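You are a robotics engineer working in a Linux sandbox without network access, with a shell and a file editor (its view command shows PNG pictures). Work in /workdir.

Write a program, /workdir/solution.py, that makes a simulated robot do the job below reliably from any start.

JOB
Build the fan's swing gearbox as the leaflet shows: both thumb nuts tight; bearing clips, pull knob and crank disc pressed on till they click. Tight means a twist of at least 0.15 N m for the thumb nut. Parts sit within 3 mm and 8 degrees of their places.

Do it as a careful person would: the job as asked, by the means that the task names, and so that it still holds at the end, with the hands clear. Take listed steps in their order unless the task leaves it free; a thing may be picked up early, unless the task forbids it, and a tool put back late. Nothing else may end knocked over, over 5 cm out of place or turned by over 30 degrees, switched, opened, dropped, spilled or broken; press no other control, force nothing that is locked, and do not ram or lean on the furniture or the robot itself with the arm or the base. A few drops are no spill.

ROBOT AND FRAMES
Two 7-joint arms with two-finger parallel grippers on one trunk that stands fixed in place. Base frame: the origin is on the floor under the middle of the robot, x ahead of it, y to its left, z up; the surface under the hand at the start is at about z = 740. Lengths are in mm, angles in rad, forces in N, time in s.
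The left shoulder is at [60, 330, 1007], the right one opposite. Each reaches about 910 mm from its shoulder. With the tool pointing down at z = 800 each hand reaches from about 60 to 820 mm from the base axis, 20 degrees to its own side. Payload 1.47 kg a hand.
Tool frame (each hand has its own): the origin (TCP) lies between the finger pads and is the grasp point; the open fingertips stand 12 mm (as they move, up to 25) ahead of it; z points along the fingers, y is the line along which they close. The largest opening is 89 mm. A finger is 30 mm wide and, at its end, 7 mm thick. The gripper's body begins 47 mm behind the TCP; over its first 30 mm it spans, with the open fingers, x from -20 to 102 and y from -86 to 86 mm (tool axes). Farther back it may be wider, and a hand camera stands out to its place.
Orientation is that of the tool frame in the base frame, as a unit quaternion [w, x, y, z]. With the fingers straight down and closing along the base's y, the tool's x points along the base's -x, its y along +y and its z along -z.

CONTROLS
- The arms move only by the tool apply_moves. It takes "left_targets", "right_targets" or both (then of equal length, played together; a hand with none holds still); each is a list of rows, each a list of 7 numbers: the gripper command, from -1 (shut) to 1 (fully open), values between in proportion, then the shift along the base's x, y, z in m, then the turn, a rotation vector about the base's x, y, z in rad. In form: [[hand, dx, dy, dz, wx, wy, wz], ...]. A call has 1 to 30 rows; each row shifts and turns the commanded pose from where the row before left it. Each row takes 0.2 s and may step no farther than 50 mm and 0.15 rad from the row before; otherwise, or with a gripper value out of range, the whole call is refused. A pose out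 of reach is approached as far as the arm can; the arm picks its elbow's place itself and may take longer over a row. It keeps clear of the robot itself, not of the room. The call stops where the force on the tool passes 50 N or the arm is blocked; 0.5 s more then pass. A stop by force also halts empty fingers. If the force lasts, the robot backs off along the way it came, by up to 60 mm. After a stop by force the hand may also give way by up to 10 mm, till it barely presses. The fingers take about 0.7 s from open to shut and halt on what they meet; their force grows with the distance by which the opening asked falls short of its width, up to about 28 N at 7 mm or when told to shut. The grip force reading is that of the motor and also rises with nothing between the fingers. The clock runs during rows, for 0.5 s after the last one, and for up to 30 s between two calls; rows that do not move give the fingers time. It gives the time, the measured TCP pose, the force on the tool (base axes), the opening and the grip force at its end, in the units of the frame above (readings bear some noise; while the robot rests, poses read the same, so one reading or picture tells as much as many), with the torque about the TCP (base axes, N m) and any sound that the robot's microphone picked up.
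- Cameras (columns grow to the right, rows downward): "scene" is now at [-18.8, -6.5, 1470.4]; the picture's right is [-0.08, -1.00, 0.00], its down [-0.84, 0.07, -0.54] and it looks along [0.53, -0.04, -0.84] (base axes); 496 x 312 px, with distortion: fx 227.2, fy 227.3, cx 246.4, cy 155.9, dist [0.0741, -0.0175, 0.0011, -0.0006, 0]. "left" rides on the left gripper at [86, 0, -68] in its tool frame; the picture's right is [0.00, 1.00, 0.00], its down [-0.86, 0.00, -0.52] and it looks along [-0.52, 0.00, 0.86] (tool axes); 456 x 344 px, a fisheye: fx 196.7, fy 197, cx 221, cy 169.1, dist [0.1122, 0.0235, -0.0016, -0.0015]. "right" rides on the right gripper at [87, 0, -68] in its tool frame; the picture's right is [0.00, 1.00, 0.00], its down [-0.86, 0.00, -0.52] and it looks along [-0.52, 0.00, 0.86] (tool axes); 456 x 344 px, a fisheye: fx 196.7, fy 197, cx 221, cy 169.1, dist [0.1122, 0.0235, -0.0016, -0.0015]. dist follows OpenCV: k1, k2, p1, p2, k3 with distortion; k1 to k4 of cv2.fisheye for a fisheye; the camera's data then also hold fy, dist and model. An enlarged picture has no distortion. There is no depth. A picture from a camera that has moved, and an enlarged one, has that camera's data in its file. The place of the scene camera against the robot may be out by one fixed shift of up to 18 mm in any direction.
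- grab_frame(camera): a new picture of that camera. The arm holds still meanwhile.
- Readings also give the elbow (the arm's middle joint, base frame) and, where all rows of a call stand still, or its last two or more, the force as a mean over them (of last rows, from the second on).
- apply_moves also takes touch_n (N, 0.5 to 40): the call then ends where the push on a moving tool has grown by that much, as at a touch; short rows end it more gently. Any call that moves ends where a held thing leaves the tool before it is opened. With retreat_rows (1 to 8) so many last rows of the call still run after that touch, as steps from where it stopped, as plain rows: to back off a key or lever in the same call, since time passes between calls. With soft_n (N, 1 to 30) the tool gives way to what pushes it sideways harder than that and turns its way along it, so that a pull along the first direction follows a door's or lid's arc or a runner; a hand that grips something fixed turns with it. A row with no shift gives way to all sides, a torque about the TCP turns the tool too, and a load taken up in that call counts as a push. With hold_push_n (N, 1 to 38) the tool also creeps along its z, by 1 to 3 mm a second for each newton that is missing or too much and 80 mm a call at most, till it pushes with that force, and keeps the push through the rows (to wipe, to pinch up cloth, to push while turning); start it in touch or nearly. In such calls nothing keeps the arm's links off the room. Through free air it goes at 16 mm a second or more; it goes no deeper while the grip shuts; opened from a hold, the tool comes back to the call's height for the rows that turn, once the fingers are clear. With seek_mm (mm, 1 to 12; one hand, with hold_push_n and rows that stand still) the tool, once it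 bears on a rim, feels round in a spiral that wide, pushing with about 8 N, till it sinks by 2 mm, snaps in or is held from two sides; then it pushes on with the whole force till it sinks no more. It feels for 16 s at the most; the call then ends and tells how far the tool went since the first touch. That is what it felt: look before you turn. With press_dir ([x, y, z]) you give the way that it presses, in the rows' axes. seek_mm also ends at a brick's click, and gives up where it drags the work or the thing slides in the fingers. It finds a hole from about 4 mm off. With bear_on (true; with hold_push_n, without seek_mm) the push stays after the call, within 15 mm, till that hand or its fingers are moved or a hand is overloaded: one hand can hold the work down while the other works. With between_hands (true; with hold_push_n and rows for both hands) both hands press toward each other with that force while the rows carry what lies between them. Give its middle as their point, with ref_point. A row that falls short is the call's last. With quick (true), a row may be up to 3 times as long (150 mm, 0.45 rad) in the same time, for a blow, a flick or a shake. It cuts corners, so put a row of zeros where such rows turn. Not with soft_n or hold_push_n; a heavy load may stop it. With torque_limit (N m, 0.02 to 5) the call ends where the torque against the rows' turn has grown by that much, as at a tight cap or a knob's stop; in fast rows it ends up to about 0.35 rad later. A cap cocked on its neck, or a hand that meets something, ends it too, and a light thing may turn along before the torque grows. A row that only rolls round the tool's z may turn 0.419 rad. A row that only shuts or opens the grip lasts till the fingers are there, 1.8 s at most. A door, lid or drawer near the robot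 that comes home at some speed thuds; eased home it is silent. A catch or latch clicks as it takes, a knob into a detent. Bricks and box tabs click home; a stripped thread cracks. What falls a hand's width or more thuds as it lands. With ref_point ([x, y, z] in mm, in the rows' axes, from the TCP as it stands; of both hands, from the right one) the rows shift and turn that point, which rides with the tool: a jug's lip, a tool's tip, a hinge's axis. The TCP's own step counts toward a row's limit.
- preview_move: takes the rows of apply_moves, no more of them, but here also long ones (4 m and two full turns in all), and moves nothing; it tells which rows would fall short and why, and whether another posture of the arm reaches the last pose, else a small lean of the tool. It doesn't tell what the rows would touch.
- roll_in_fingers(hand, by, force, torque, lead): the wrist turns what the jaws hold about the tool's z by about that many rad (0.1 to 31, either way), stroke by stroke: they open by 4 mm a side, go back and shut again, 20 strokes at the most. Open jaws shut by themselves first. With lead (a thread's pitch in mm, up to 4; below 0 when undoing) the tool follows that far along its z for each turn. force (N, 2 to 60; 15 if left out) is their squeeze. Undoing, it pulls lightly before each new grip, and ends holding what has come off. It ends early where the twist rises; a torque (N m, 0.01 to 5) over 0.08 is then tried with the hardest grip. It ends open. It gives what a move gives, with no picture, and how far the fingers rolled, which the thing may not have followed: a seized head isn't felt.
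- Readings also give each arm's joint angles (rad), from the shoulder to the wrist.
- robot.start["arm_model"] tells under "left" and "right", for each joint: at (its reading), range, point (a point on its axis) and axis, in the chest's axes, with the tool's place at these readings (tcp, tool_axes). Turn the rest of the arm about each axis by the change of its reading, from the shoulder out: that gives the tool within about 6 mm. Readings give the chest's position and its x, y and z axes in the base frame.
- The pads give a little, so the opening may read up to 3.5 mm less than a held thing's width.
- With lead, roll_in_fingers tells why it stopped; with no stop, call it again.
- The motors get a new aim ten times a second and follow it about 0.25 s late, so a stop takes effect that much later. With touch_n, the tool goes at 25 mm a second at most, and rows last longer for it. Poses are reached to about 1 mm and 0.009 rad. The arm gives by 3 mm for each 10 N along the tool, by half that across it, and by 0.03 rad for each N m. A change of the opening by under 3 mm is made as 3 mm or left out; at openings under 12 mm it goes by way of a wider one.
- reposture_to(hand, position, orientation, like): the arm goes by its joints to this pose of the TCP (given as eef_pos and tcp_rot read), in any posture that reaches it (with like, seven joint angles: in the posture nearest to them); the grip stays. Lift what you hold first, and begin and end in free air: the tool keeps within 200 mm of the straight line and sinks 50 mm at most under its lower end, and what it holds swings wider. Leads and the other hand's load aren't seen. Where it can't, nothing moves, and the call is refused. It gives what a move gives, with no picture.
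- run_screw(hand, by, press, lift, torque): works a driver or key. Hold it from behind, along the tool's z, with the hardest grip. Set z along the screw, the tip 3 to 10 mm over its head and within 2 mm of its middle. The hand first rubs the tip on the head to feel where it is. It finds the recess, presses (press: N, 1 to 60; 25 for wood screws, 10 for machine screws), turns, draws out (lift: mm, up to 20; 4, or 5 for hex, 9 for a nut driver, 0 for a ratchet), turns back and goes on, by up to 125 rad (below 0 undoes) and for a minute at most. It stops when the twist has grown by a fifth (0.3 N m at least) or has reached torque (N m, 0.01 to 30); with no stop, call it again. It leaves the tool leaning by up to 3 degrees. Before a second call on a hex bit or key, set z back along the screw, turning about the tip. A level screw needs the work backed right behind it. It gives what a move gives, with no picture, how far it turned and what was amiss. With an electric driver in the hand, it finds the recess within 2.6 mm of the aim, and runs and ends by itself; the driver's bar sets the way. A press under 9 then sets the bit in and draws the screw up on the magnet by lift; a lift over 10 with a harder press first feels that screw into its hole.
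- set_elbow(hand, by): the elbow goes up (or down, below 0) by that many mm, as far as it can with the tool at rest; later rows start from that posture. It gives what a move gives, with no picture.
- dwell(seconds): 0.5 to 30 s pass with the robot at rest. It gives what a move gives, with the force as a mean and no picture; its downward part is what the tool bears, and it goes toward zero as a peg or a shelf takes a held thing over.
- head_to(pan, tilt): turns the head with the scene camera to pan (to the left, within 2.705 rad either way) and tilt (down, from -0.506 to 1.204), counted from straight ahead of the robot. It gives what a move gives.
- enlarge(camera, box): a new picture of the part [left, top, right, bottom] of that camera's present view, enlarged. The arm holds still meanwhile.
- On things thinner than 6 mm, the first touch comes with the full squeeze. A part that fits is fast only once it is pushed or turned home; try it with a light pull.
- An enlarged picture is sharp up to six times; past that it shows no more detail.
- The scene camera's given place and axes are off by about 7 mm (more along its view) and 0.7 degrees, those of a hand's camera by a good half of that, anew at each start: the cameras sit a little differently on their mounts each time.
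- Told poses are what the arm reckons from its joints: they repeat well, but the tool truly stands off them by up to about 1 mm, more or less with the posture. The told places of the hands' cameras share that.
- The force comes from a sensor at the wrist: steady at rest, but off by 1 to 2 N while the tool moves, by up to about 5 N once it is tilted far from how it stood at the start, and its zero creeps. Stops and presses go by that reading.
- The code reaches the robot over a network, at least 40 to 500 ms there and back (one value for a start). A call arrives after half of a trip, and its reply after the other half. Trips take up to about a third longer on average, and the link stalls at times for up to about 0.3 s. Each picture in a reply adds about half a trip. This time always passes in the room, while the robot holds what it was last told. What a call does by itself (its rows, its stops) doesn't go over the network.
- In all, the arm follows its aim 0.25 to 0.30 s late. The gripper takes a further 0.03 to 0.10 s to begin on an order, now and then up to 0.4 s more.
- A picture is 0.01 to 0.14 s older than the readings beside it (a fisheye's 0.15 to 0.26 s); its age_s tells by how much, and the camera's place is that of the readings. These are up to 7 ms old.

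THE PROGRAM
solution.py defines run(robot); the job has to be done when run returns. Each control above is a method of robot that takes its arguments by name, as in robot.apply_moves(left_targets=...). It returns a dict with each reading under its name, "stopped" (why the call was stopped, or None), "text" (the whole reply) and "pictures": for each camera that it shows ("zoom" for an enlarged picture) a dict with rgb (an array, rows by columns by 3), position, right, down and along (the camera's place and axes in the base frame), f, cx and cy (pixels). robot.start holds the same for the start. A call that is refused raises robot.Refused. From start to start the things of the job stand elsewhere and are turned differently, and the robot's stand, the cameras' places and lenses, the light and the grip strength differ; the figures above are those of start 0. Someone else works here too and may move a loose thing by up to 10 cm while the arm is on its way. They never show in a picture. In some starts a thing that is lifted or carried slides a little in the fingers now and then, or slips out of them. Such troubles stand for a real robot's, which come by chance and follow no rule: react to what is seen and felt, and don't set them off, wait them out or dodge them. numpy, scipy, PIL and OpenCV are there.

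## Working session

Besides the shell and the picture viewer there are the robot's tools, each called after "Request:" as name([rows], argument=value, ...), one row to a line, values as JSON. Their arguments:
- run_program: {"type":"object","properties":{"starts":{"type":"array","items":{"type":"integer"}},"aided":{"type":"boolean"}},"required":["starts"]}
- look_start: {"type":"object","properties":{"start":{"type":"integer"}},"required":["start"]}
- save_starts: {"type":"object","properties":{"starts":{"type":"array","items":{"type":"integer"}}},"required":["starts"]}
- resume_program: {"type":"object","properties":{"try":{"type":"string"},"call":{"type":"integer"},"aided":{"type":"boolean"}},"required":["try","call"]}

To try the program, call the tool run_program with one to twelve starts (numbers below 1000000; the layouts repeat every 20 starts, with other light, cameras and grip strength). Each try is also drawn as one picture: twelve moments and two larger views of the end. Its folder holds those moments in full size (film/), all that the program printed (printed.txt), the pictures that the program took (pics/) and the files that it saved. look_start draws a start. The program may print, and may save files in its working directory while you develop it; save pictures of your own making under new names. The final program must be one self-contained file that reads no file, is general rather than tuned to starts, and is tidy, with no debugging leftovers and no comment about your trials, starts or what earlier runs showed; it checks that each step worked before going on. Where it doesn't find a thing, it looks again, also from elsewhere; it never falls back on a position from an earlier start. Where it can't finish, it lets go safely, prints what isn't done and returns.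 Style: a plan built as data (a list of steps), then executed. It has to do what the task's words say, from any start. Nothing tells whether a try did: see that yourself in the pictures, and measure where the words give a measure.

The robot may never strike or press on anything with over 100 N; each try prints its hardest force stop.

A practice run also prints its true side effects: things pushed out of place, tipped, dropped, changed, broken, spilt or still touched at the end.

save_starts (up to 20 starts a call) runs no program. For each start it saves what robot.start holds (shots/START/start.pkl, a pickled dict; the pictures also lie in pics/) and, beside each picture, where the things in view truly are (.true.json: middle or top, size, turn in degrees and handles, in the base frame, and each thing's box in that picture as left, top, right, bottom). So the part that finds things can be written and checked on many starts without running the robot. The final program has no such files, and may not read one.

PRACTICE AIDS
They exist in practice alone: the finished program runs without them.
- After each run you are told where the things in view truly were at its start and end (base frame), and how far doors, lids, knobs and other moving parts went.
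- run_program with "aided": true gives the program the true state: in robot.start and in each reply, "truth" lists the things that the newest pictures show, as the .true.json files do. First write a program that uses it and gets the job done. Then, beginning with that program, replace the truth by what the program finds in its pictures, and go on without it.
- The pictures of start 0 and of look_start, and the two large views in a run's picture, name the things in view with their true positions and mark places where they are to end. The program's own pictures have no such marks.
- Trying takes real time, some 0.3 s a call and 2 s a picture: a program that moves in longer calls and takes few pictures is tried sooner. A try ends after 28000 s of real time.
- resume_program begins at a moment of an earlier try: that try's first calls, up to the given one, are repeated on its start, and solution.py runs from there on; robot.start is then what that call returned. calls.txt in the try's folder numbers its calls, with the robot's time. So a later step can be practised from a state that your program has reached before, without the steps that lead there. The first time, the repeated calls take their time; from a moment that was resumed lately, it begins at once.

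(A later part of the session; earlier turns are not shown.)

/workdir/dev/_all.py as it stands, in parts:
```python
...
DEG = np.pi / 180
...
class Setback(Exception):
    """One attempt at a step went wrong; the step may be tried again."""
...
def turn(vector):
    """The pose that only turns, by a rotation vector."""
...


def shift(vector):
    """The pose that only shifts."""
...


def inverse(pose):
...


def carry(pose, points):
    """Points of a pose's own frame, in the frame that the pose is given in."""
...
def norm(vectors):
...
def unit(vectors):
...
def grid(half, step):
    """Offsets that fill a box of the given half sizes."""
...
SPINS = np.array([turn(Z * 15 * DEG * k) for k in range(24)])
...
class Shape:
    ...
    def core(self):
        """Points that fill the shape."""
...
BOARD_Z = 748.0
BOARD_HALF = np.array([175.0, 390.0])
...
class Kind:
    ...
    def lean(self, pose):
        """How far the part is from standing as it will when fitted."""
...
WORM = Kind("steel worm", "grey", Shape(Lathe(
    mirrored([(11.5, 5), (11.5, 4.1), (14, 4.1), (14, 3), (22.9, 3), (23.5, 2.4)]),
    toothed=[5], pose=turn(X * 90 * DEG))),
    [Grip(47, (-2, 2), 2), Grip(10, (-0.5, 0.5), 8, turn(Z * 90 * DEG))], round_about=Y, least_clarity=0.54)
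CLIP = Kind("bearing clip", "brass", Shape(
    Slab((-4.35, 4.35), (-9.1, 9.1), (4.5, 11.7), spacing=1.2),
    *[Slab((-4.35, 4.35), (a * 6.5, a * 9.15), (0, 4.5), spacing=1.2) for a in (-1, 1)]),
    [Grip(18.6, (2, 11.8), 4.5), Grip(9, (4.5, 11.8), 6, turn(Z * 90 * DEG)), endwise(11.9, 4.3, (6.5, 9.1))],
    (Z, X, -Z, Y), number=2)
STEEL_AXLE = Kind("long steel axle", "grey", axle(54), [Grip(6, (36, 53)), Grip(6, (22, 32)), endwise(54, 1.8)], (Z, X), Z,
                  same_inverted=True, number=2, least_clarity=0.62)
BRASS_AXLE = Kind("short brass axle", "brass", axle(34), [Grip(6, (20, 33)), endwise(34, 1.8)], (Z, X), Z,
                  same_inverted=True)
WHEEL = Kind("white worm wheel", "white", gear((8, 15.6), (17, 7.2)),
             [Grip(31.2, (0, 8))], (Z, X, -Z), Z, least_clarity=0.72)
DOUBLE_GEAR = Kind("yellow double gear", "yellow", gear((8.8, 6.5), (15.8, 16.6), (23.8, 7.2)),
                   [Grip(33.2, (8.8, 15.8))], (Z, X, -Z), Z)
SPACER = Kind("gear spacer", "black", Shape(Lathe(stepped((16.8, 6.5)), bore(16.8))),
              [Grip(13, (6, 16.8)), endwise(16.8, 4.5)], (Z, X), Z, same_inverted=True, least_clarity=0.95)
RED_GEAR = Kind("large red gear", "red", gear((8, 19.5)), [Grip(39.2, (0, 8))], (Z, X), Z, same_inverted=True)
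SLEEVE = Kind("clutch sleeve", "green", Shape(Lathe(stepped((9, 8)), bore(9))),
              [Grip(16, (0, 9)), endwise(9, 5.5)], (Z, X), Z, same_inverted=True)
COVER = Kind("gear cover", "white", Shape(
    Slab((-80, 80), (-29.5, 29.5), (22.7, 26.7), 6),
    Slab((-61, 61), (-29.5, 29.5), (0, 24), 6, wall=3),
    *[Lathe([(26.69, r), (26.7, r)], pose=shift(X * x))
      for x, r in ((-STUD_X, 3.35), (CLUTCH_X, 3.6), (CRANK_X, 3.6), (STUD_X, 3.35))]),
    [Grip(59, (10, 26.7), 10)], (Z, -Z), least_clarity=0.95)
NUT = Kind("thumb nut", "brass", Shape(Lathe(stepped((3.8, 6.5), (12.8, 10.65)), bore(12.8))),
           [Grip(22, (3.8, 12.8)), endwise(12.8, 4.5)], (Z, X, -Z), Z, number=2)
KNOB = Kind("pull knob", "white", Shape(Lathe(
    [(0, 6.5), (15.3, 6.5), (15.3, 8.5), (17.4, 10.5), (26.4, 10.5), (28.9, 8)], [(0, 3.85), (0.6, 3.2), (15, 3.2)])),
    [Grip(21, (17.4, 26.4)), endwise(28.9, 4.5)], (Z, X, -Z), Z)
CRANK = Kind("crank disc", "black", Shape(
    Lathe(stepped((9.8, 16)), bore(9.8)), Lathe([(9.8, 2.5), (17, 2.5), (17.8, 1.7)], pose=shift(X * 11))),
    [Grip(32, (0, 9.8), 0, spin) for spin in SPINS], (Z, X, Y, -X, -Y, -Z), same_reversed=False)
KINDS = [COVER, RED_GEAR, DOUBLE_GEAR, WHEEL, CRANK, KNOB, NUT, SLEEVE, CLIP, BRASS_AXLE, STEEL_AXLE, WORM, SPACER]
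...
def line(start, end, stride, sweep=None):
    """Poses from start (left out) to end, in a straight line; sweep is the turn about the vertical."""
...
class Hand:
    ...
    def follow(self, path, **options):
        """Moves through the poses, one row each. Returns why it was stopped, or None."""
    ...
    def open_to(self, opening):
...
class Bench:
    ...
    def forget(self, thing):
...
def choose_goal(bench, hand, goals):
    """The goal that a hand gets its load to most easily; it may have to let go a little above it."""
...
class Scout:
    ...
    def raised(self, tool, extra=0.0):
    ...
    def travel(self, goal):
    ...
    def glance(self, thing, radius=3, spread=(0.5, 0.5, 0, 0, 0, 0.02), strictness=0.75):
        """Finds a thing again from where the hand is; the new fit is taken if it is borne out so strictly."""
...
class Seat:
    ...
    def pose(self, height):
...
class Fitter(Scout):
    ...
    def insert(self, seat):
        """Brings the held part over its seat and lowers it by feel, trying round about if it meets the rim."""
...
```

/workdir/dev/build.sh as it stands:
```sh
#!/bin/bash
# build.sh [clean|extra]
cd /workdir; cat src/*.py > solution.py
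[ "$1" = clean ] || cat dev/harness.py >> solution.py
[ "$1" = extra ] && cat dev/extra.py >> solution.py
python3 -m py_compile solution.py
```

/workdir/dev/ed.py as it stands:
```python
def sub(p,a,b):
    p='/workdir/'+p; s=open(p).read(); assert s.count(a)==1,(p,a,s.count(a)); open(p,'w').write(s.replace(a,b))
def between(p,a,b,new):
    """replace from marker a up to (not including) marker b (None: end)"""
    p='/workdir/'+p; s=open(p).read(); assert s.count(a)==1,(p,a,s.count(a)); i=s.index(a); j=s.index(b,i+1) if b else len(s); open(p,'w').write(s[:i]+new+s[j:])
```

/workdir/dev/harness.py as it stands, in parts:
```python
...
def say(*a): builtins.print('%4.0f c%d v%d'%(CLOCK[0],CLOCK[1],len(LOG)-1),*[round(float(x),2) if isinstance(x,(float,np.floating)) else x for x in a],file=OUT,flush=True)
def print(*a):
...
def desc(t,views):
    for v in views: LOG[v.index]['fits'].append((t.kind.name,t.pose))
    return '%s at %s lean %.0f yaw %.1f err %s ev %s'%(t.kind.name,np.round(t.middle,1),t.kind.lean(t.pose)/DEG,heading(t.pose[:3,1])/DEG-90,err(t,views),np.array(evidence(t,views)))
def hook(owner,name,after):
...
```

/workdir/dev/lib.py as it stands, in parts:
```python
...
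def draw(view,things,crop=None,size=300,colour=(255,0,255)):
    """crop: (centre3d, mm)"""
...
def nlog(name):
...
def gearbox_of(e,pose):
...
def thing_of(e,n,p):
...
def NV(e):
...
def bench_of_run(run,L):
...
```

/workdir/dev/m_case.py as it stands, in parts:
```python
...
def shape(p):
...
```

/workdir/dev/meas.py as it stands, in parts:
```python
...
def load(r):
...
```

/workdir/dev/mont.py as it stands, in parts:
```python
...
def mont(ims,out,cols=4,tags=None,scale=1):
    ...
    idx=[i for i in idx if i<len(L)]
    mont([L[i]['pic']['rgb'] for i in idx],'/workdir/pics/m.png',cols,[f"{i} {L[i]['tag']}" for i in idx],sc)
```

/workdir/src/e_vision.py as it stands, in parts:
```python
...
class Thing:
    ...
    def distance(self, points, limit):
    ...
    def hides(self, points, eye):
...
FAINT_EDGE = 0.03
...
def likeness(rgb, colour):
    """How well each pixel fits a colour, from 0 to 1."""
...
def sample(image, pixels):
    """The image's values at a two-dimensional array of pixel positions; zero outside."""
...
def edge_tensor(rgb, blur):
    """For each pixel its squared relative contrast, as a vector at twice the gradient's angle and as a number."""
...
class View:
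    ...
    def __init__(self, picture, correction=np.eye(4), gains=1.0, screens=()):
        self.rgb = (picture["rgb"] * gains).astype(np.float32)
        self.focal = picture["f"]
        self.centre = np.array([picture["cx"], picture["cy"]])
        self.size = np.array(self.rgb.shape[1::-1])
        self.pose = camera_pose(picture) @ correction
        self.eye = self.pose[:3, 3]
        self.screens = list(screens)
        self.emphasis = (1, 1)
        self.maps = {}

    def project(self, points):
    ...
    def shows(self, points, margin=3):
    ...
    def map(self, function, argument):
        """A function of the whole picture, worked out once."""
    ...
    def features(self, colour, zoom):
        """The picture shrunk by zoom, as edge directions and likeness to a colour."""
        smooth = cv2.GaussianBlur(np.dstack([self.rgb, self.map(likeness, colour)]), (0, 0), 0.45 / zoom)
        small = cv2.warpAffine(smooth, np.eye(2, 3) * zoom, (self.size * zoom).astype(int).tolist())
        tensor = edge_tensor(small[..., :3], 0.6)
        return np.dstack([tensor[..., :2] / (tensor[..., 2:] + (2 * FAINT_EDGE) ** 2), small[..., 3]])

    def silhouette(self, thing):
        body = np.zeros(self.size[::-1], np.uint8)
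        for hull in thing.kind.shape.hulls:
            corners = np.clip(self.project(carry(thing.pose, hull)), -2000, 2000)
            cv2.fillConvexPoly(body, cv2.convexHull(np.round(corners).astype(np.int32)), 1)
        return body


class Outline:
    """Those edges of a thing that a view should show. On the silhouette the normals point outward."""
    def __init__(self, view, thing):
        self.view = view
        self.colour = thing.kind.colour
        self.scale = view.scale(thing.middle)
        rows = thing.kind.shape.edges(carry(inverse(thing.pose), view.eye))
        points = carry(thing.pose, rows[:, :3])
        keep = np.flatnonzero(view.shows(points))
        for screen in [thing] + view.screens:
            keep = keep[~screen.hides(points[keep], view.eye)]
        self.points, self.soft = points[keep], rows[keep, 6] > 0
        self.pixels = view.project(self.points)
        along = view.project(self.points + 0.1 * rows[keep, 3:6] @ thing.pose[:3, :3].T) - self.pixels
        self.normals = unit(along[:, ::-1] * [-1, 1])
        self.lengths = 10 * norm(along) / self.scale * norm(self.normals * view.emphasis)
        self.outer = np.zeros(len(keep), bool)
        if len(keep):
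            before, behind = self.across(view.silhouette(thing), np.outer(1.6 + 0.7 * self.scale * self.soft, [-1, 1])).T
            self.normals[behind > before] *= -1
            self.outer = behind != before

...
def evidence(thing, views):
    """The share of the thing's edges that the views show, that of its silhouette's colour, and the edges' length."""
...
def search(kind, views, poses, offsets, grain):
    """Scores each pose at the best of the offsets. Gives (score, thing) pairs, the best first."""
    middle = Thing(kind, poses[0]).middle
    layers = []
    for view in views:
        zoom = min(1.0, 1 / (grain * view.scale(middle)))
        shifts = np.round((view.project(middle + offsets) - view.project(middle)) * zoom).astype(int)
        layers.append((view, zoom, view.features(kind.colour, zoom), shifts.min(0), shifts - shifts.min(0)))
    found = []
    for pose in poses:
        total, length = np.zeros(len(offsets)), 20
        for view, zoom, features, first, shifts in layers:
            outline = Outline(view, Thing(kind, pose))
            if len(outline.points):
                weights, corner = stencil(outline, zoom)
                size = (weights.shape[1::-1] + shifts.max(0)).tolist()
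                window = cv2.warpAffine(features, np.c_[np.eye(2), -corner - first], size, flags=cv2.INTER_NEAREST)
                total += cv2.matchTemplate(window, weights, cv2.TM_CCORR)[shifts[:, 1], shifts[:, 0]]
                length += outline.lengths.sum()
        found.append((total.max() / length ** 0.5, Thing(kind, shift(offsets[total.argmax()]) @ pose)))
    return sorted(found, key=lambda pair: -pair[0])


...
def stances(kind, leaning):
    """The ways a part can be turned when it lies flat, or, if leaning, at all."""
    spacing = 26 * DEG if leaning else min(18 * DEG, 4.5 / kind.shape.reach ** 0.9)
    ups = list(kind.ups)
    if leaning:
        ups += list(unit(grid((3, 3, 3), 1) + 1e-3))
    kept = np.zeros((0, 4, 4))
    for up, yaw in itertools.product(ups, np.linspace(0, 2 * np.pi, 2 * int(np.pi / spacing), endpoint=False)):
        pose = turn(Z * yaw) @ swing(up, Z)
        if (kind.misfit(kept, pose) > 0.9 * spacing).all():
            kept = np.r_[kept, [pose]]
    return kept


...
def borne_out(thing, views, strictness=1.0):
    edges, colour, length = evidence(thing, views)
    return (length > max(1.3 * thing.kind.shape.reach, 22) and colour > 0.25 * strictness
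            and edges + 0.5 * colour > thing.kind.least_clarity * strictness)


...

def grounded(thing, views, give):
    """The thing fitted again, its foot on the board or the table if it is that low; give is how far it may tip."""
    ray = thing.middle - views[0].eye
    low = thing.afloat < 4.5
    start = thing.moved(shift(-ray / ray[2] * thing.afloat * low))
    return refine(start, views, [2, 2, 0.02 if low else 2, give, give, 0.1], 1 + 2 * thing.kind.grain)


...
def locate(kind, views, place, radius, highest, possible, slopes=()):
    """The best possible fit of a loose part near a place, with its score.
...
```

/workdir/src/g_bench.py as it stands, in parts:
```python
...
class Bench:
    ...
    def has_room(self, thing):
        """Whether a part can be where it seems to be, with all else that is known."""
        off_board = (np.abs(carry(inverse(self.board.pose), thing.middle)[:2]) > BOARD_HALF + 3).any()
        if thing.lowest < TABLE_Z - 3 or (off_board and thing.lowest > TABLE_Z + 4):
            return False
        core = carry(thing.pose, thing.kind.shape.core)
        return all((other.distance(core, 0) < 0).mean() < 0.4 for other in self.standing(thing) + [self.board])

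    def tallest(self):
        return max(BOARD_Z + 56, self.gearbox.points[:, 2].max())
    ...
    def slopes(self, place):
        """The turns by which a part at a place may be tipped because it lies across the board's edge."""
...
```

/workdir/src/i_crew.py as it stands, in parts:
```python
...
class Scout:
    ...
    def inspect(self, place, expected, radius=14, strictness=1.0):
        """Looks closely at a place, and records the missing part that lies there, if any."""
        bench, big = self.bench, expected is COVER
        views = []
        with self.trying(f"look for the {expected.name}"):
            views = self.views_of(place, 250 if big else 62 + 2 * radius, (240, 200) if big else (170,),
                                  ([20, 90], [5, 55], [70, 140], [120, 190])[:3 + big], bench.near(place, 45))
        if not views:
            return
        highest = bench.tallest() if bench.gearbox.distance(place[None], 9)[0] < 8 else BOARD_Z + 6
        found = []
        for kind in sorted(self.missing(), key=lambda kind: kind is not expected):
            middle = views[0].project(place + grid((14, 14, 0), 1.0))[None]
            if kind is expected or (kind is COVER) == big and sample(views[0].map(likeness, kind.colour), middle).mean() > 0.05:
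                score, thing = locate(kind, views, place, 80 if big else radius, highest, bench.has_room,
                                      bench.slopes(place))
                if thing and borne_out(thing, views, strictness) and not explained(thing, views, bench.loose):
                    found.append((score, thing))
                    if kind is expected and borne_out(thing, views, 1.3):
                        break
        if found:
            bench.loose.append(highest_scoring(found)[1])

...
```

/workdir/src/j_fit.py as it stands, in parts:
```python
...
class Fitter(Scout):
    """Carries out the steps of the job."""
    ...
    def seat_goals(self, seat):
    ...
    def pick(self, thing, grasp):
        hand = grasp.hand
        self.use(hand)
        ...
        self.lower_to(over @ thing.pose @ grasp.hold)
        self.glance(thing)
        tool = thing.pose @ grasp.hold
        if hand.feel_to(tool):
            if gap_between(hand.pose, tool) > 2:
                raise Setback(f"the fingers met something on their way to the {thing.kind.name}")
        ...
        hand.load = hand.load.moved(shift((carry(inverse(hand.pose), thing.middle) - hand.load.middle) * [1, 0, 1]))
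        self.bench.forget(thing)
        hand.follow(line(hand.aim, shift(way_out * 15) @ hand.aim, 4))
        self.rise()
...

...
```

```bash
cd /workdir && python3 - <<'E'
exec(open('/workdir/dev/ed.py').read())
sub('src/e_vision.py','''    return (length > max(1.3 * thing.kind.shape.reach, 22) and colour > 0.25 * strictness
''','''    return (length > max(1.3 * thing.kind.shape.reach, 22) and (colour > 0.25 * strictness or edges > 0.62)
''')
sub('src/e_vision.py','''def grounded(''','''def borrowed(thing, outlines):
    """The share of a fit's edges that merely run along another thing's outlines."""
    shared, total = 0.0, 1.0
    for other in outlines:
        own = Outline(other.view, thing)
        ways = (other.pixels - own.pixels[:, None]) / own.scale
        near = (norm(ways) < 2) & (np.abs((ways * other.normals).sum(2)) < 0.7)
        shared += (near & (np.abs(own.normals @ other.normals.T) > 0.98)).any(1) @ own.lengths
        total += own.lengths.sum()
    return shared / total


def grounded(''')
sub('src/g_bench.py','> BOARD_HALF + 3).any()','> BOARD_HALF + 9).any()')
E
cat > dev/t_borrow.py <<'E'
import sys; sys.path.insert(0,'/workdir/dev')
from lib import *
import os,collections
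M=collections.defaultdict(list)
for p in sorted(glob.glob('/workdir/runs/'+sys.argv[1])):
    run=os.path.basename(p); L=nlog(run)
    for i in range(1,len(L)):
        e=L[i]
        if e['tag'] not in ('measure','inspect') or L[i-1]['tag']!=e['tag'] or not np.allclose(e['P'],L[i-1]['P']) or not e['fits']: continue
        if e['tag']=='measure':
            if len(sys.argv)>2: continue
            g=[f for f in e['fits'] if f[0]=='gearbox']; part=[f for f in e['fits'] if f[0]!='gearbox']
            if not part: continue
            part=thing_of(e,*part[-1]); e2=dict(e); e2['fitted']=[f for f in e['fitted'] if not(f[0]==part.kind.name and norm((g[-1][1]@f[1])[:2,3]-part.pose[:2,3])<5)]
            gb=gearbox_of(e2,g[-1][1]); views=[NV(L[i-1]),NV(e)]
            for v in views: v.screens.append(gb)
            M[part.kind.name].append(borrowed(part,[Outline(v,gb) for v in views]))
        else:
            g=[s for s in e['screens'] if s[0] in('gearbox','gear case')]
            if not g: continue
            views=[NV(L[i-1]),NV(e)]; gb=thing_of(e,*g[0]); O=[Outline(v,gb) for v in views]
            for f in e['fits']:
                t=thing_of(e,*f); er=min([norm(t.middle-u['centre']) for v in views for u in v.truth if u['name']==t.kind.name],default=99)
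                print(run[:3],run[-3:],i,t.kind.name,'err %.0f'%er,np.array(evidence(t,views)),'OK' if borne_out(t,views,.9) else 'no','borrowed %.2f'%borrowed(t,O))
for k,v in M.items(): print(k,len(v),np.percentile(v,[50,90,100]))
E
python3 dev/t_borrow.py '036*' & python3 dev/t_borrow.py '02[4-9]*' x > /tmp/b.txt; wait; cat /tmp/b.txt
```

```text
036 220 35 yellow double gear err 1 [  0.65   0.72 581.69] OK borrowed 0.00
036 220 45 thumb nut err 1 [  0.77   0.84 312.79] OK borrowed 0.00
036 220 51 bearing clip err 0 [  0.72   0.72 274.09] OK borrowed 0.00
036 221 63 gear spacer err 352 [  0.31   0.29 196.35] no borrowed 0.03
036 221 140 white worm wheel err 2 [  0.71   0.66 559.22] OK borrowed 0.00
036 223 41 pull knob err 0 [  0.74   0.81 404.13] OK borrowed 0.00
036 224 119 long steel axle err 24 [  0.46   0.5  237.64] OK borrowed 0.47
036 224 148 long steel axle err 29 [  0.53   0.55 243.93] OK borrowed 0.56
036 226 41 pull knob err 1 [  0.72   0.82 338.83] OK borrowed 0.00
036 227 219 pull knob err 244 [  0.25   0.76 185.74] no borrowed 0.25
036 227 253 pull knob err 366 [  0.36   0.54 145.28] no borrowed 0.03
036 227 255 pull knob err 329 [  0.25   0.55 139.31] no borrowed 0.01
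036 227 257 pull knob err 295 [ 0.84  0.88 63.77] OK borrowed 0.32
036 227 260 pull knob err 298 [ 0.88  0.73 61.63] OK borrowed 0.96
036 227 263 pull knob err 301 [ 0.68  0.71 37.55] OK borrowed 0.70
036 228 45 thumb nut err 1 [  0.79   0.69 314.33] OK borrowed 0.00
036 231 47 clutch sleeve err 1 [  0.63   0.96 270.69] OK borrowed 0.00
036 231 49 bearing clip err 1 [  0.79   0.92 268.45] OK borrowed 0.00
036 231 169 gear cover err 1 [   0.92    0.9  1353.13] OK borrowed 0.00
036 233 35 yellow double gear err 1 [  0.59   0.79 570.12] OK borrowed 0.00
036 233 49 bearing clip err 1 [  0.74   0.7  256.19] OK borrowed 0.00
036 237 43 thumb nut err 0 [  0.76   0.84 314.03] OK borrowed 0.00
036 238 31 gear cover err 0 [   0.88    0.93 1347.6 ] OK borrowed 0.00
036 238 180 clutch sleeve err 1 [  0.68   0.91 270.68] OK borrowed 0.00
036 238 238 pull knob err 1 [  0.76   0.9  390.21] OK borrowed 0.00
steel worm 12 [0.11 0.13 0.15]
bearing clip 24 [0.22 0.3  0.35]
short brass axle 12 [0.19 0.27 0.33]
long steel axle 23 [0.09 0.26 0.39]
white worm wheel 11 [0.06 0.07 0.08]
yellow double gear 11 [0.17 0.25 0.25]
gear spacer 11 [0.18 0.21 0.28]
large red gear 11 [0.05 0.07 0.08]
clutch sleeve 11 [0.14 0.24 0.27]
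gear cover 11 [0.09 0.1  0.22]
thumb nut 66 [0.15 0.18 0.2 ]
pull knob 11 [0.03 0.04 0.05]
crank disc 11 [0.03 0.04 0.05]
024 100 35 yellow double gear err 1 [  0.6    0.68 582.4 ] OK borrowed 0.00
024 100 35 crank disc err 204 [  0.27   0.31 462.53] no borrowed 0.00
024 100 35 thumb nut err 131 [  0.25   0.2  248.87] no borrowed 0.00
024 100 35 bearing clip err 121 [  0.31   0.14 251.83] no borrowed 0.00
024 100 35 short brass axle err 99 [  0.41  -0.04 136.91] no borrowed 0.00
024 100 35 gear spacer err 79 [  0.32   0.21 201.93] no borrowed 0.00
024 100 45 thumb nut err 1 [  0.76   0.89 313.17] OK borrowed 0.00
024 100 100 bearing clip err 1 [  0.77   0.91 138.62] OK borrowed 0.99
024 103 41 pull knob err 1 [  0.77   0.85 391.63] OK borrowed 0.00
024 103 95 bearing clip err 1 [  0.76   0.83 201.85] OK borrowed 0.99
024 103 121 short brass axle err 2 [  0.65   0.76 101.78] OK borrowed 0.06
024 103 125 short brass axle err 1 [ 0.79  0.83 98.22] OK borrowed 0.02
024 106 37 white worm wheel err 469 [  0.31   0.49 385.68] no borrowed 0.00
024 106 37 crank disc err 66 [  0.25   0.26 284.01] no borrowed 0.00
024 106 37 pull knob err 1 [  0.86   0.8  328.71] OK borrowed 0.00
024 106 37 long steel axle err 328 [  0.2    0.31 174.58] no borrowed 0.00
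024 106 37 steel worm err 159 [  0.26   0.33 362.58] no borrowed 0.00
024 106 37 gear spacer err 378 [  0.74   0.36 186.75] OK borrowed 0.00
024 106 95 bearing clip err 0 [  0.8    0.91 221.38] OK borrowed 0.33
024 110 39 white worm wheel err 218 [  0.38   0.43 400.38] no borrowed 0.00
024 110 39 crank disc err 351 [  0.31   0.24 350.66] no borrowed 0.00
024 110 39 pull knob err 1 [  0.78   0.85 436.48] OK borrowed 0.00
024 110 39 long steel axle err 293 [  0.2    0.27 159.49] no borrowed 0.00
024 110 39 steel worm err 303 [  0.23   0.26 356.95] no borrowed 0.00
024 110 39 gear spacer err 399 [  0.58   0.07 194.74] no borrowed 0.00
024 110 53 bearing clip err 2 [  0.77   0.84 260.1 ] OK borrowed 0.00
024 110 97 bearing clip err 3 [  0.51   0.82 178.97] OK borrowed 0.65
024 111 47 clutch sleeve err 1 [  0.67   0.96 269.59] OK borrowed 0.00
024 111 49 bearing clip err 1 [  0.76   0.86 270.43] OK borrowed 0.00
024 114 117 bearing clip err 1 [  0.79   0.91 173.07] OK borrowed 0.99
025 100 35 yellow double gear err 1 [  0.61   0.7  581.99] OK borrowed 0.00
025 100 45 thumb nut err 1 [  0.74   0.88 314.22] OK borrowed 0.00
025 100 230 thumb nut err 1 [  0.65   0.87 314.1 ] OK borrowed 0.00
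025 104 43 thumb nut err 1 [  0.68   0.85 313.49] OK borrowed 0.00
025 104 98 short brass axle err 99 [  0.36   0.26 111.52] no borrowed 0.20
025 104 132 thumb nut err 1 [  0.75   0.78 314.07] OK borrowed 0.00
025 104 156 short brass axle err 1 [  0.78   0.66 127.5 ] OK borrowed 0.11
025 108 45 thumb nut err 2 [  0.74   0.45 312.67] OK borrowed 0.00
025 108 108 short brass axle err 148 [  0.51   0.06 178.84] no borrowed 0.49
025 112 43 pull knob err 1 [  0.78   0.85 429.2 ] OK borrowed 0.00
025 112 106 short brass axle err 99 [  0.56   0.11 149.92] no borrowed 0.64
025 112 136 pull knob err 1 [  0.78   0.87 431.06] OK borrowed 0.00
025 113 35 yellow double gear err 1 [  0.63   0.74 581.75] OK borrowed 0.00
025 113 49 bearing clip err 1 [  0.62   0.6  259.12] OK borrowed 0.00
025 113 49 short brass axle err 99 [  0.38   0.21 176.53] no borrowed 0.00
025 113 49 gear spacer err 242 [  0.35   0.39 200.96] no borrowed 0.00
025 113 110 short brass axle err 99 [  0.54   0.13 147.03] no borrowed 0.30
025 113 134 yellow double gear err 1 [  0.63   0.74 581.23] OK borrowed 0.00
025 113 175 yellow double gear err 1 [  0.64   0.77 589.23] OK borrowed 0.00
025 117 45 thumb nut err 1 [  0.68   0.81 314.13] OK borrowed 0.00
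025 119 145 short brass axle err 99 [  0.55   0.11 136.73] no borrowed 0.63
026 120 35 yellow double gear err 0 [  0.62   0.68 584.6 ] OK borrowed 0.00
026 120 45 thumb nut err 0 [  0.76   0.83 313.34] OK borrowed 0.00
026 123 41 pull knob err 1 [  0.61   0.81 405.14] OK borrowed 0.00
026 123 106 bearing clip err 1 [  0.76   0.7  218.12] OK borrowed 0.21
026 125 41 pull knob err 1 [  0.82   0.78 372.11] OK borrowed 0.00
026 125 47 clutch sleeve err 1 [  0.68   0.84 270.53] OK borrowed 0.00
026 128 45 thumb nut err 0 [  0.76   0.56 312.16] OK borrowed 0.00
026 131 47 clutch sleeve err 1 [  0.73   0.96 270.27] OK borrowed 0.00
026 131 49 bearing clip err 1 [  0.78   0.93 269.76] OK borrowed 0.00
026 134 37 white worm wheel err 1 [  0.63   0.57 566.86] OK borrowed 0.00
026 134 37 crank disc err 424 [  0.3   0.3 485. ] no borrowed 0.00
026 134 37 steel worm err 126 [  0.23   0.37 298.5 ] no borrowed 0.00
026 134 37 gear spacer err 187 [  0.39   0.22 193.38] no borrowed 0.00
026 134 89 long steel axle err 16 [  0.45   0.3  229.  ] OK borrowed 0.50
026 134 149 long steel axle err 19 [  0.48   0.18 274.27] no borrowed 0.59
026 134 151 long steel axle err 37 [  0.45   0.29 235.94] OK borrowed 0.53
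026 134 159 long steel axle err 50 [  0.59   0.44 252.38] OK borrowed 0.40
027 140 35 yellow double gear err 1 [  0.66   0.68 581.83] OK borrowed 0.00
027 140 43 thumb nut err 1 [  0.68   0.8  315.59] OK borrowed 0.00
027 148 45 thumb nut err 1 [  0.7    0.57 312.09] OK borrowed 0.00
027 148 45 short brass axle err 99 [  0.26   0.38 120.76] no borrowed 0.00
027 153 35 yellow double gear err 1 [  0.62   0.74 583.27] OK borrowed 0.00
027 153 49 bearing clip err 1 [  0.75   0.67 259.96] OK borrowed 0.00
027 157 43 thumb nut err 1 [  0.75   0.72 311.32] OK borrowed 0.00Traceback (most recent call last):
  File "/workdir/dev/t_borrow.py", line 6, in <module>
    run=os.path.basename(p); L=nlog(run)
                               ~~~~^^^^^
  File "/workdir/dev/lib.py", line 37, in nlog
    p=glob.glob('/workdir/runs/%s*/log.pkl'%name); assert len(p)>=1,p
                                                          ^^^^^^^^^
AssertionError: []
```

```bash
cd /workdir && python3 - <<'E'
exec(open('/workdir/dev/ed.py').read())
between('src/e_vision.py','def borrowed(','def grounded(','')
sub('src/e_vision.py','''        self.emphasis = (1, 1)
''','''        self.emphasis = (1, 1)
        self.heeded = np.ones(self.rgb.shape[:2], np.float32)
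''')
sub('src/e_vision.py','''        smooth = cv2.GaussianBlur(np.dstack([self.rgb, self.map(likeness, colour)]), (0, 0), 0.45 / zoom)
''','''        smooth = cv2.GaussianBlur(np.dstack([self.rgb, self.map(likeness, colour), self.heeded]), (0, 0), 0.45 / zoom)
''')
sub('src/e_vision.py','''        tensor = edge_tensor(small[..., :3], 0.6)
        return np.dstack([tensor[..., :2] / (tensor[..., 2:] + (2 * FAINT_EDGE) ** 2), small[..., 3]])
''','''        tensor = edge_tensor(small[..., :3], 0.6)
        directions = tensor[..., :2] / (tensor[..., 2:] + (2 * FAINT_EDGE) ** 2)
        return np.dstack([directions * small[..., 4:] ** 4, small[..., 3]])

    def disregard(self, thing):
        """Keeps the edges of a known thing from being taken for those of another."""
        outline = Outline(self, thing)
        half = outline.normals[:, ::-1] * [-1, 1] * outline.lengths[:, None] * outline.scale / 2
        ends = np.round(np.stack([outline.pixels - half, outline.pixels + half], 1)).astype(np.int32)
        cv2.polylines(self.heeded, ends, False, 0, 1 + int(1.6 * outline.scale))
''')
sub('src/e_vision.py','''        keep = np.flatnonzero(view.shows(points))
''','''        keep = np.flatnonzero(view.shows(points) & (sample(view.heeded, view.project(points)[None])[0] > 0.5))
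''')
sub('src/e_vision.py','''    spacing = 26 * DEG if leaning else min(18 * DEG, 4.5 / kind.shape.reach ** 0.9)
''','''    slender = np.median(np.ptp(kind.shape.box, axis=0)) < 0.5 * kind.shape.reach
    spacing = (12 if slender else 26) * DEG if leaning else min(18 * DEG, 4.5 / kind.shape.reach ** 0.9)
''')
sub('src/g_bench.py','''        core = carry(thing.pose, thing.kind.shape.core)
''','''        core = carry(thing.pose, thing.kind.shape.core)
        if self.gearbox.hides(core[::17], thing.middle + 500 * Z).mean() > 0.6:
            return False
''')
sub('src/i_crew.py','''        highest = bench.tallest() if''','''        for view in views:
            view.disregard(bench.gearbox)
        highest = bench.tallest() if''')
E
cat > dev/t_insp.py <<'E'
"""t_insp.py run:view:kind ...  - locate as inspect does it"""
import sys; sys.path.insert(0,'/workdir/dev')
from lib import *
ims=[];lab=[]
for spec in sys.argv[1:]:
    run,i,kn=spec.split(':'); run=run.replace('s','_start'); i=int(i); L=nlog(run); B=bench_of_run(run,L)
    views=[NV(L[i-1]),NV(L[i])]; kind=[k for k in KINDS if kn in k.name][0]; e=L[i]
    g=[s for s in e['screens'] if s[0] in('gearbox','gear case')]
    if g: B.gearbox=thing_of(e,*g[0])
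    for v in views: v.disregard(B.gearbox)
    t=min([t for v in views for t in v.truth if kn in t['name']],key=lambda t:norm(t['centre']-e['P']),default=dict(centre=e['P'],tilt=-1))
    highest = B.tallest() if B.gearbox.distance(e['P'][None], 9)[0] < 8 else BOARD_Z + 6
    t0=time.time(); sc,f=locate(kind,views,e['P'],80 if kind is COVER else (e['size']-62)/2,highest,B.has_room,B.slopes(e["P"]))
    if f is None: print(spec,None); continue
    print(spec,'->',round(sc,1),t['centre'],t['tilt'],'err',(f.middle-t['centre']).round(1),'lean %.0f'%(kind.lean(f.pose)/DEG),np.array(evidence(f,views)),'OK' if borne_out(f,views) else 'ok.9' if borne_out(f,views,.9) else 'no','%.0fs'%(time.time()-t0),flush=True)
    ims+=[draw(v,[f],None,280) for v in views]; lab+=[spec,'']
mont(ims,'/workdir/pics/m.png',6,lab)
E
python3 - <<'E'
import sys; sys.path.insert(0,'/workdir/dev')
from lib import *
for k in (STEEL_AXLE,BRASS_AXLE,WORM,KNOB,CLIP):
    t=time.time(); s=stances(k,True); print(k.name,len(s),len(k.shape.core),round(time.time()-t,1),sorted({round(np.arccos(abs((p[:3,:3]@k.round_about)[2]))/DEG) for p in s}) if k.round_about is not None else '')
E
python3 dev/t_insp.py "036s224:108:steel a" "036s224:144:steel a" "036s224:119:steel a" "036s224:148:steel a" 036s227:257:knob 036s227:260:knob 036s227:263:knob 036s227:41:knob "026s134:89:steel a" "026s134:151:steel a" "026s134:159:steel a" 024s106:95:clip 026s123:106:clip 024s103:121:brass
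```

```text
long steel axle 113 115 1.0 [0, 25, 37, 47, 55, 65, 77, 90]
short brass axle 113 163 1.0 [0, 25, 37, 47, 55, 65, 77, 90]
steel worm 122 201 0.8 [0, 18, 34, 45, 55, 65, 77, 90]
pull knob 50 907 0.3 [0, 25, 37, 55, 65, 90]
bearing clip 348 250 0.4 
036s224:108:steel a -> 6.0 [622.0, 218.0, 781.0] 25 err [-0.1 -0.4 -0.5] lean 25 [  0.7    0.4  201.71] OK 3s
036s224:144:steel a -> 7.2 [623.0, 219.0, 781.0] 27 err [-0.7 -1.2  0.8] lean 27 [  0.73   0.51 208.67] OK 2s
036s224:119:steel a -> 3.8 [538.0, 25.0, 777.0] 0 err [-25.5 -22.   -1.3] lean 90 [  0.81  -0.02 115.7 ] OK 4s
036s224:148:steel a None
036s227:257:knob None
036s227:260:knob None
036s227:263:knob None
036s227:41:knob -> 13.4 [424.0, -166.0, 758.0] 90 err [-0.3  0.3  0.4] lean 90 [  0.71   0.79 393.64] OK 3s
026s134:89:steel a -> 6.0 [524.0, 34.0, 761.0] 81 err [ 26.4 -28.2  -3.2] lean 90 [  0.85  -0.01 240.73] OK 4s
026s134:151:steel a -> 1.1 [524.0, 34.0, 761.0] 81 err [ 27.6 -24.3  -3.6] lean 56 [  0.52  -0.03 139.43] no 2s
026s134:159:steel a -> 0.2 [524.0, 34.0, 761.0] 81 err [-14.2 -52.3   1.6] lean 90 [  0.42   0.   120.49] no 3s
024s106:95:clip -> 8.0 [597.0, 97.0, 768.0] 0 err [-0.2  0.7  0.4] lean 0 [  0.75   0.91 116.28] OK 14s
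026s123:106:clip -> 6.9 [569.0, 35.0, 763.0] 90 err [ 0.6  0.1 -0. ] lean 90 [  0.78   0.56 144.03] OK 14s
024s103:121:brass -> 6.9 [662.0, 172.0, 765.0] 6 err [0.3 1.7 0. ] lean 0 [ 0.7   0.82 95.75] OK 4s
```

View /workdir/pics/m.png

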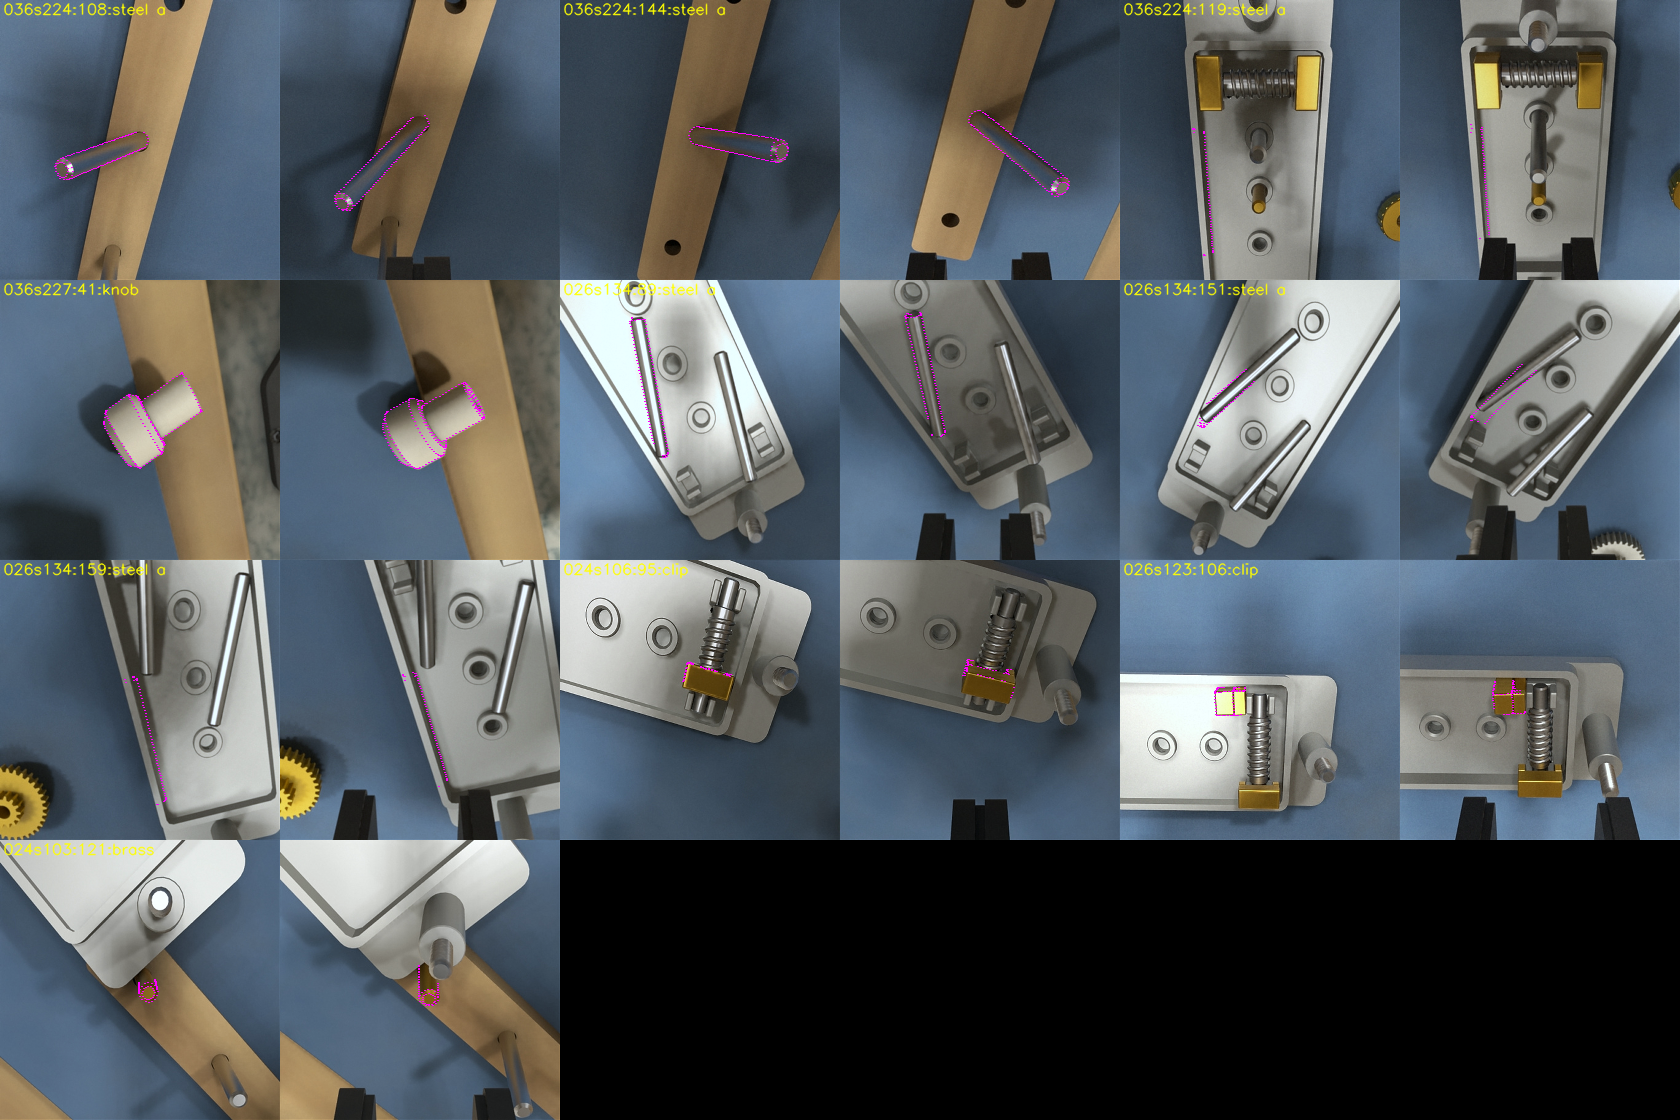

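```bash
cd /workdir && python3 - <<'E'
exec(open('/workdir/dev/ed.py').read())
sub('src/e_vision.py','''        """Keeps the edges of a known thing from being taken for those of another."""
''','''        """Keeps the edges and the colour of a pale thing that is known from being taken for those of another."""
''')
sub('src/e_vision.py','''1 + int(1.6 * outline.scale))
''','''1 + int(1.6 * outline.scale))
        for colour in ("grey", "white"):
            self.maps[likeness, colour] = likeness(self.rgb, colour) * self.heeded * (1 - self.silhouette(thing))
''')
sub('src/e_vision.py','''    return (length > max(1.3 * thing.kind.shape.reach, 22) and (colour > 0.25 * strictness or edges > 0.62)
''','''    plain_by_edges = edges > 0.62 * strictness and edges * length > 5 * thing.kind.shape.reach
    return (length > max(1.3 * thing.kind.shape.reach, 22) and (colour > 0.25 * strictness or plain_by_edges)
''')
sub('src/e_vision.py','ups += list(unit(grid((3, 3, 3), 1) + 1e-3))','ups += list(unit(grid((3, 3, 3), 1) + 1e-3)) + list(carry(turn(Y * spacing), Z) @ SPINS[:, :3, :3])')
E
python3 dev/t_insp.py "036s224:119:steel a" "036s224:148:steel a" 036s227:257:knob 036s227:260:knob 036s227:263:knob 036s227:219:knob 036s227:253:knob "026s134:89:steel a" "026s134:149:steel a" "026s134:151:steel a" "026s134:153:steel a" "026s134:159:steel a"
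```

```text
036s224:119:steel a -> 2.5 [538.0, 25.0, 777.0] 0 err [-24.4 -18.8   7.5] lean 59 [  0.64   0.   147.95] no 4s
036s224:148:steel a -> 1.0 [538.0, 25.0, 777.0] 0 err [ 27.6  24.9 -11.7] lean 26 [ 0.52  0.   92.57] no 2s
036s227:257:knob None
036s227:260:knob None
036s227:263:knob None
036s227:219:knob None
036s227:253:knob None
026s134:89:steel a -> 6.1 [524.0, 34.0, 761.0] 81 err [ 26.4 -28.2  -3.3] lean 90 [  0.85   0.   240.72] OK 3s
026s134:149:steel a -> 5.1 [524.0, 34.0, 761.0] 81 err [-0.6 -0.5  1. ] lean 80 [  0.8    0.   219.95] OK 6s
026s134:151:steel a -> 1.0 [524.0, 34.0, 761.0] 81 err [ 27.8 -23.8  -3.6] lean 53 [  0.5   0.  132.6] no 2s
026s134:153:steel a -> 2.9 [524.0, 34.0, 761.0] 81 err [-10.3 -22.1  43.9] lean 81 [  0.74   0.   102.74] no 197s
026s134:159:steel a -> 0.5 [524.0, 34.0, 761.0] 81 err [ -5.5 -10.2  18. ] lean 68 [  0.45   0.   189.63] no 3s
```

View /workdir/pics/m.png

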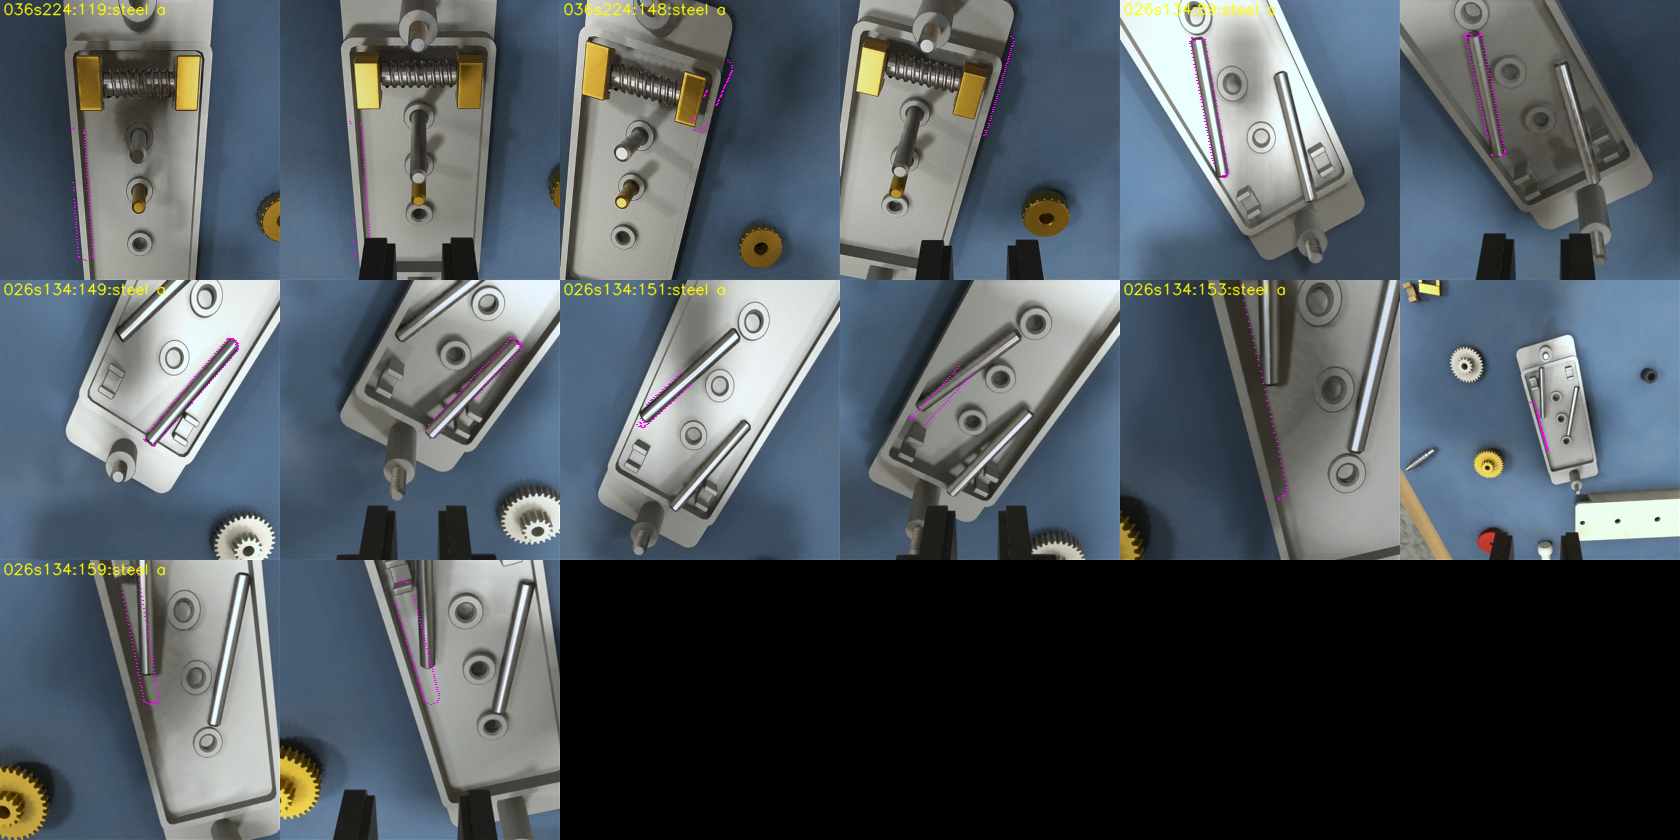

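```bash
cd /workdir && python3 - <<'E'
exec(open('/workdir/dev/ed.py').read())
sub('src/j_fit.py','''        self.glance(thing)
        tool = thing.pose @ grasp.hold
''','''        self.glance(thing)
        self.bench.forget(thing)
        tool = thing.pose @ grasp.hold
''')
sub('src/j_fit.py','''        self.bench.forget(thing)
        hand.follow(line(hand.aim, shift(way_out * 15)''','''        hand.follow(line(hand.aim, shift(way_out * 15)''')
E
cat > dev/extra.py <<'E'
def variant(robot): return int(re.findall(r'start(\d+)',os.getcwd())[-1])
ORDER=[WORM,CLIP,BRASS_AXLE,STEEL_AXLE,WHEEL,DOUBLE_GEAR,SPACER,RED_GEAR,SLEEVE,COVER,NUT,KNOB,CRANK]
DROP=[]
_ins=Fitter.insert
def insert(s,seat):
    if seat.kind in DROP:
        DROP.remove(seat.kind); hand=s.hand
        goal=choose_goal(s.bench,hand,s.seat_goals(seat)); a=RNG.uniform(0,6.28); r=RNG.uniform(4,26)
        s.travel(s.raised(shift([r*np.cos(a),r*np.sin(a),0])@goal@inverse(hand.load.pose)))
        hand.slipped,hand.load=hand.load,None
        hand.open_to(hand.opening+12)
        raise Setback('TEST DROP')
    return _ins(s,seat)
Fitter.insert=insert
def setup(robot):
    global RNG
    n=variant(robot); say('VARIANT',n); RNG=np.random.default_rng(n)
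    k=n-240
    DROP[:]=ORDER[k:]
E
dev/build.sh extra; (python3 dev/t_loc.py 0/2 '036*' > /tmp/l0.txt & python3 dev/t_loc.py 1/2 '036*' > /tmp/l1.txt; wait) & sleep 570; cat /tmp/l?.txt | wc -l; grep -h "BAD\|NONE" /tmp/l?.txt
```

```text
227
6t233 229 pull knob d 10 [2.  0.4 0.5] lean 77/77 [  0.77   0.94 387.81] 14.1 2s BAD
6t221 35 yellow double gear d 9 [ 0.3  2.3 -0.1] lean 0/0 [  0.61   0.62 582.44] 12.6 5s BAD
6t221 49 bearing clip d 4 [0.4 2.8 0.3] lean 90/90 [  0.65   0.71 252.97] 9.2 9s BAD
6t221 51 bearing clip d 12 [0.8 2.8 0.3] lean 90/90 [  0.65   0.67 260.06] 8.9 10s BAD
6t221 55 short brass axle d 1 [ 0.8  2.2 -0. ] lean 0/0 [ 0.77  0.86 99.53] 8.0 4s BAD
6t221 57 long steel axle d 1 [ 0.6  2.1 -0. ] lean 0/0 [  0.62   0.51 128.61] 5.4 4s BAD
6t221 59 long steel axle d 1 [0.2 2.  0. ] lean 0/0 [  0.63   0.47 129.  ] 5.3 3s BAD
6t221 80 bearing clip d 1 [ 1.9  1.  -0.2] lean 0/0 [  0.71   0.9  202.01] 10.9 7s BAD
6t224 119 long steel axle d 0 [ -3.5  18.5 -16.9] lean 43/0 [  0.36   0.2  142.6 ] 0.6 2s BAD
036_start227 219 thumb nut NONE
6t227 253 steel worm d 8 [13.7 14.4  4.2] lean 9/0 [ 0.43  0.55 30.3 ] 1.4 5s BAD
6t227 255 long steel axle d 7 [ 0.5  0.5 -2. ] lean 0/0 [ 0.67  0.03 44.93] 1.9 3s BAD
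6t227 257 long steel axle d 8 [-0.8  3.3 -2.2] lean 9/0 [ 0.72  0.18 38.43] 2.1 2s BAD
6t227 260 long steel axle d 19 [-0.2  0.  -2. ] lean 0/0 [ 0.71  0.17 35.11] 2.3 3s BAD
6t227 263 long steel axle d 16 [ 2.1  4.8 -2.2] lean 11/0 [ 0.69  0.21 38.56] 2.1 3s BAD
6t227 268 long steel axle d 17 [-0.5  0.3 -2. ] lean 0/0 [ 0.78  0.13 31.53] 2.5 3s BAD
```

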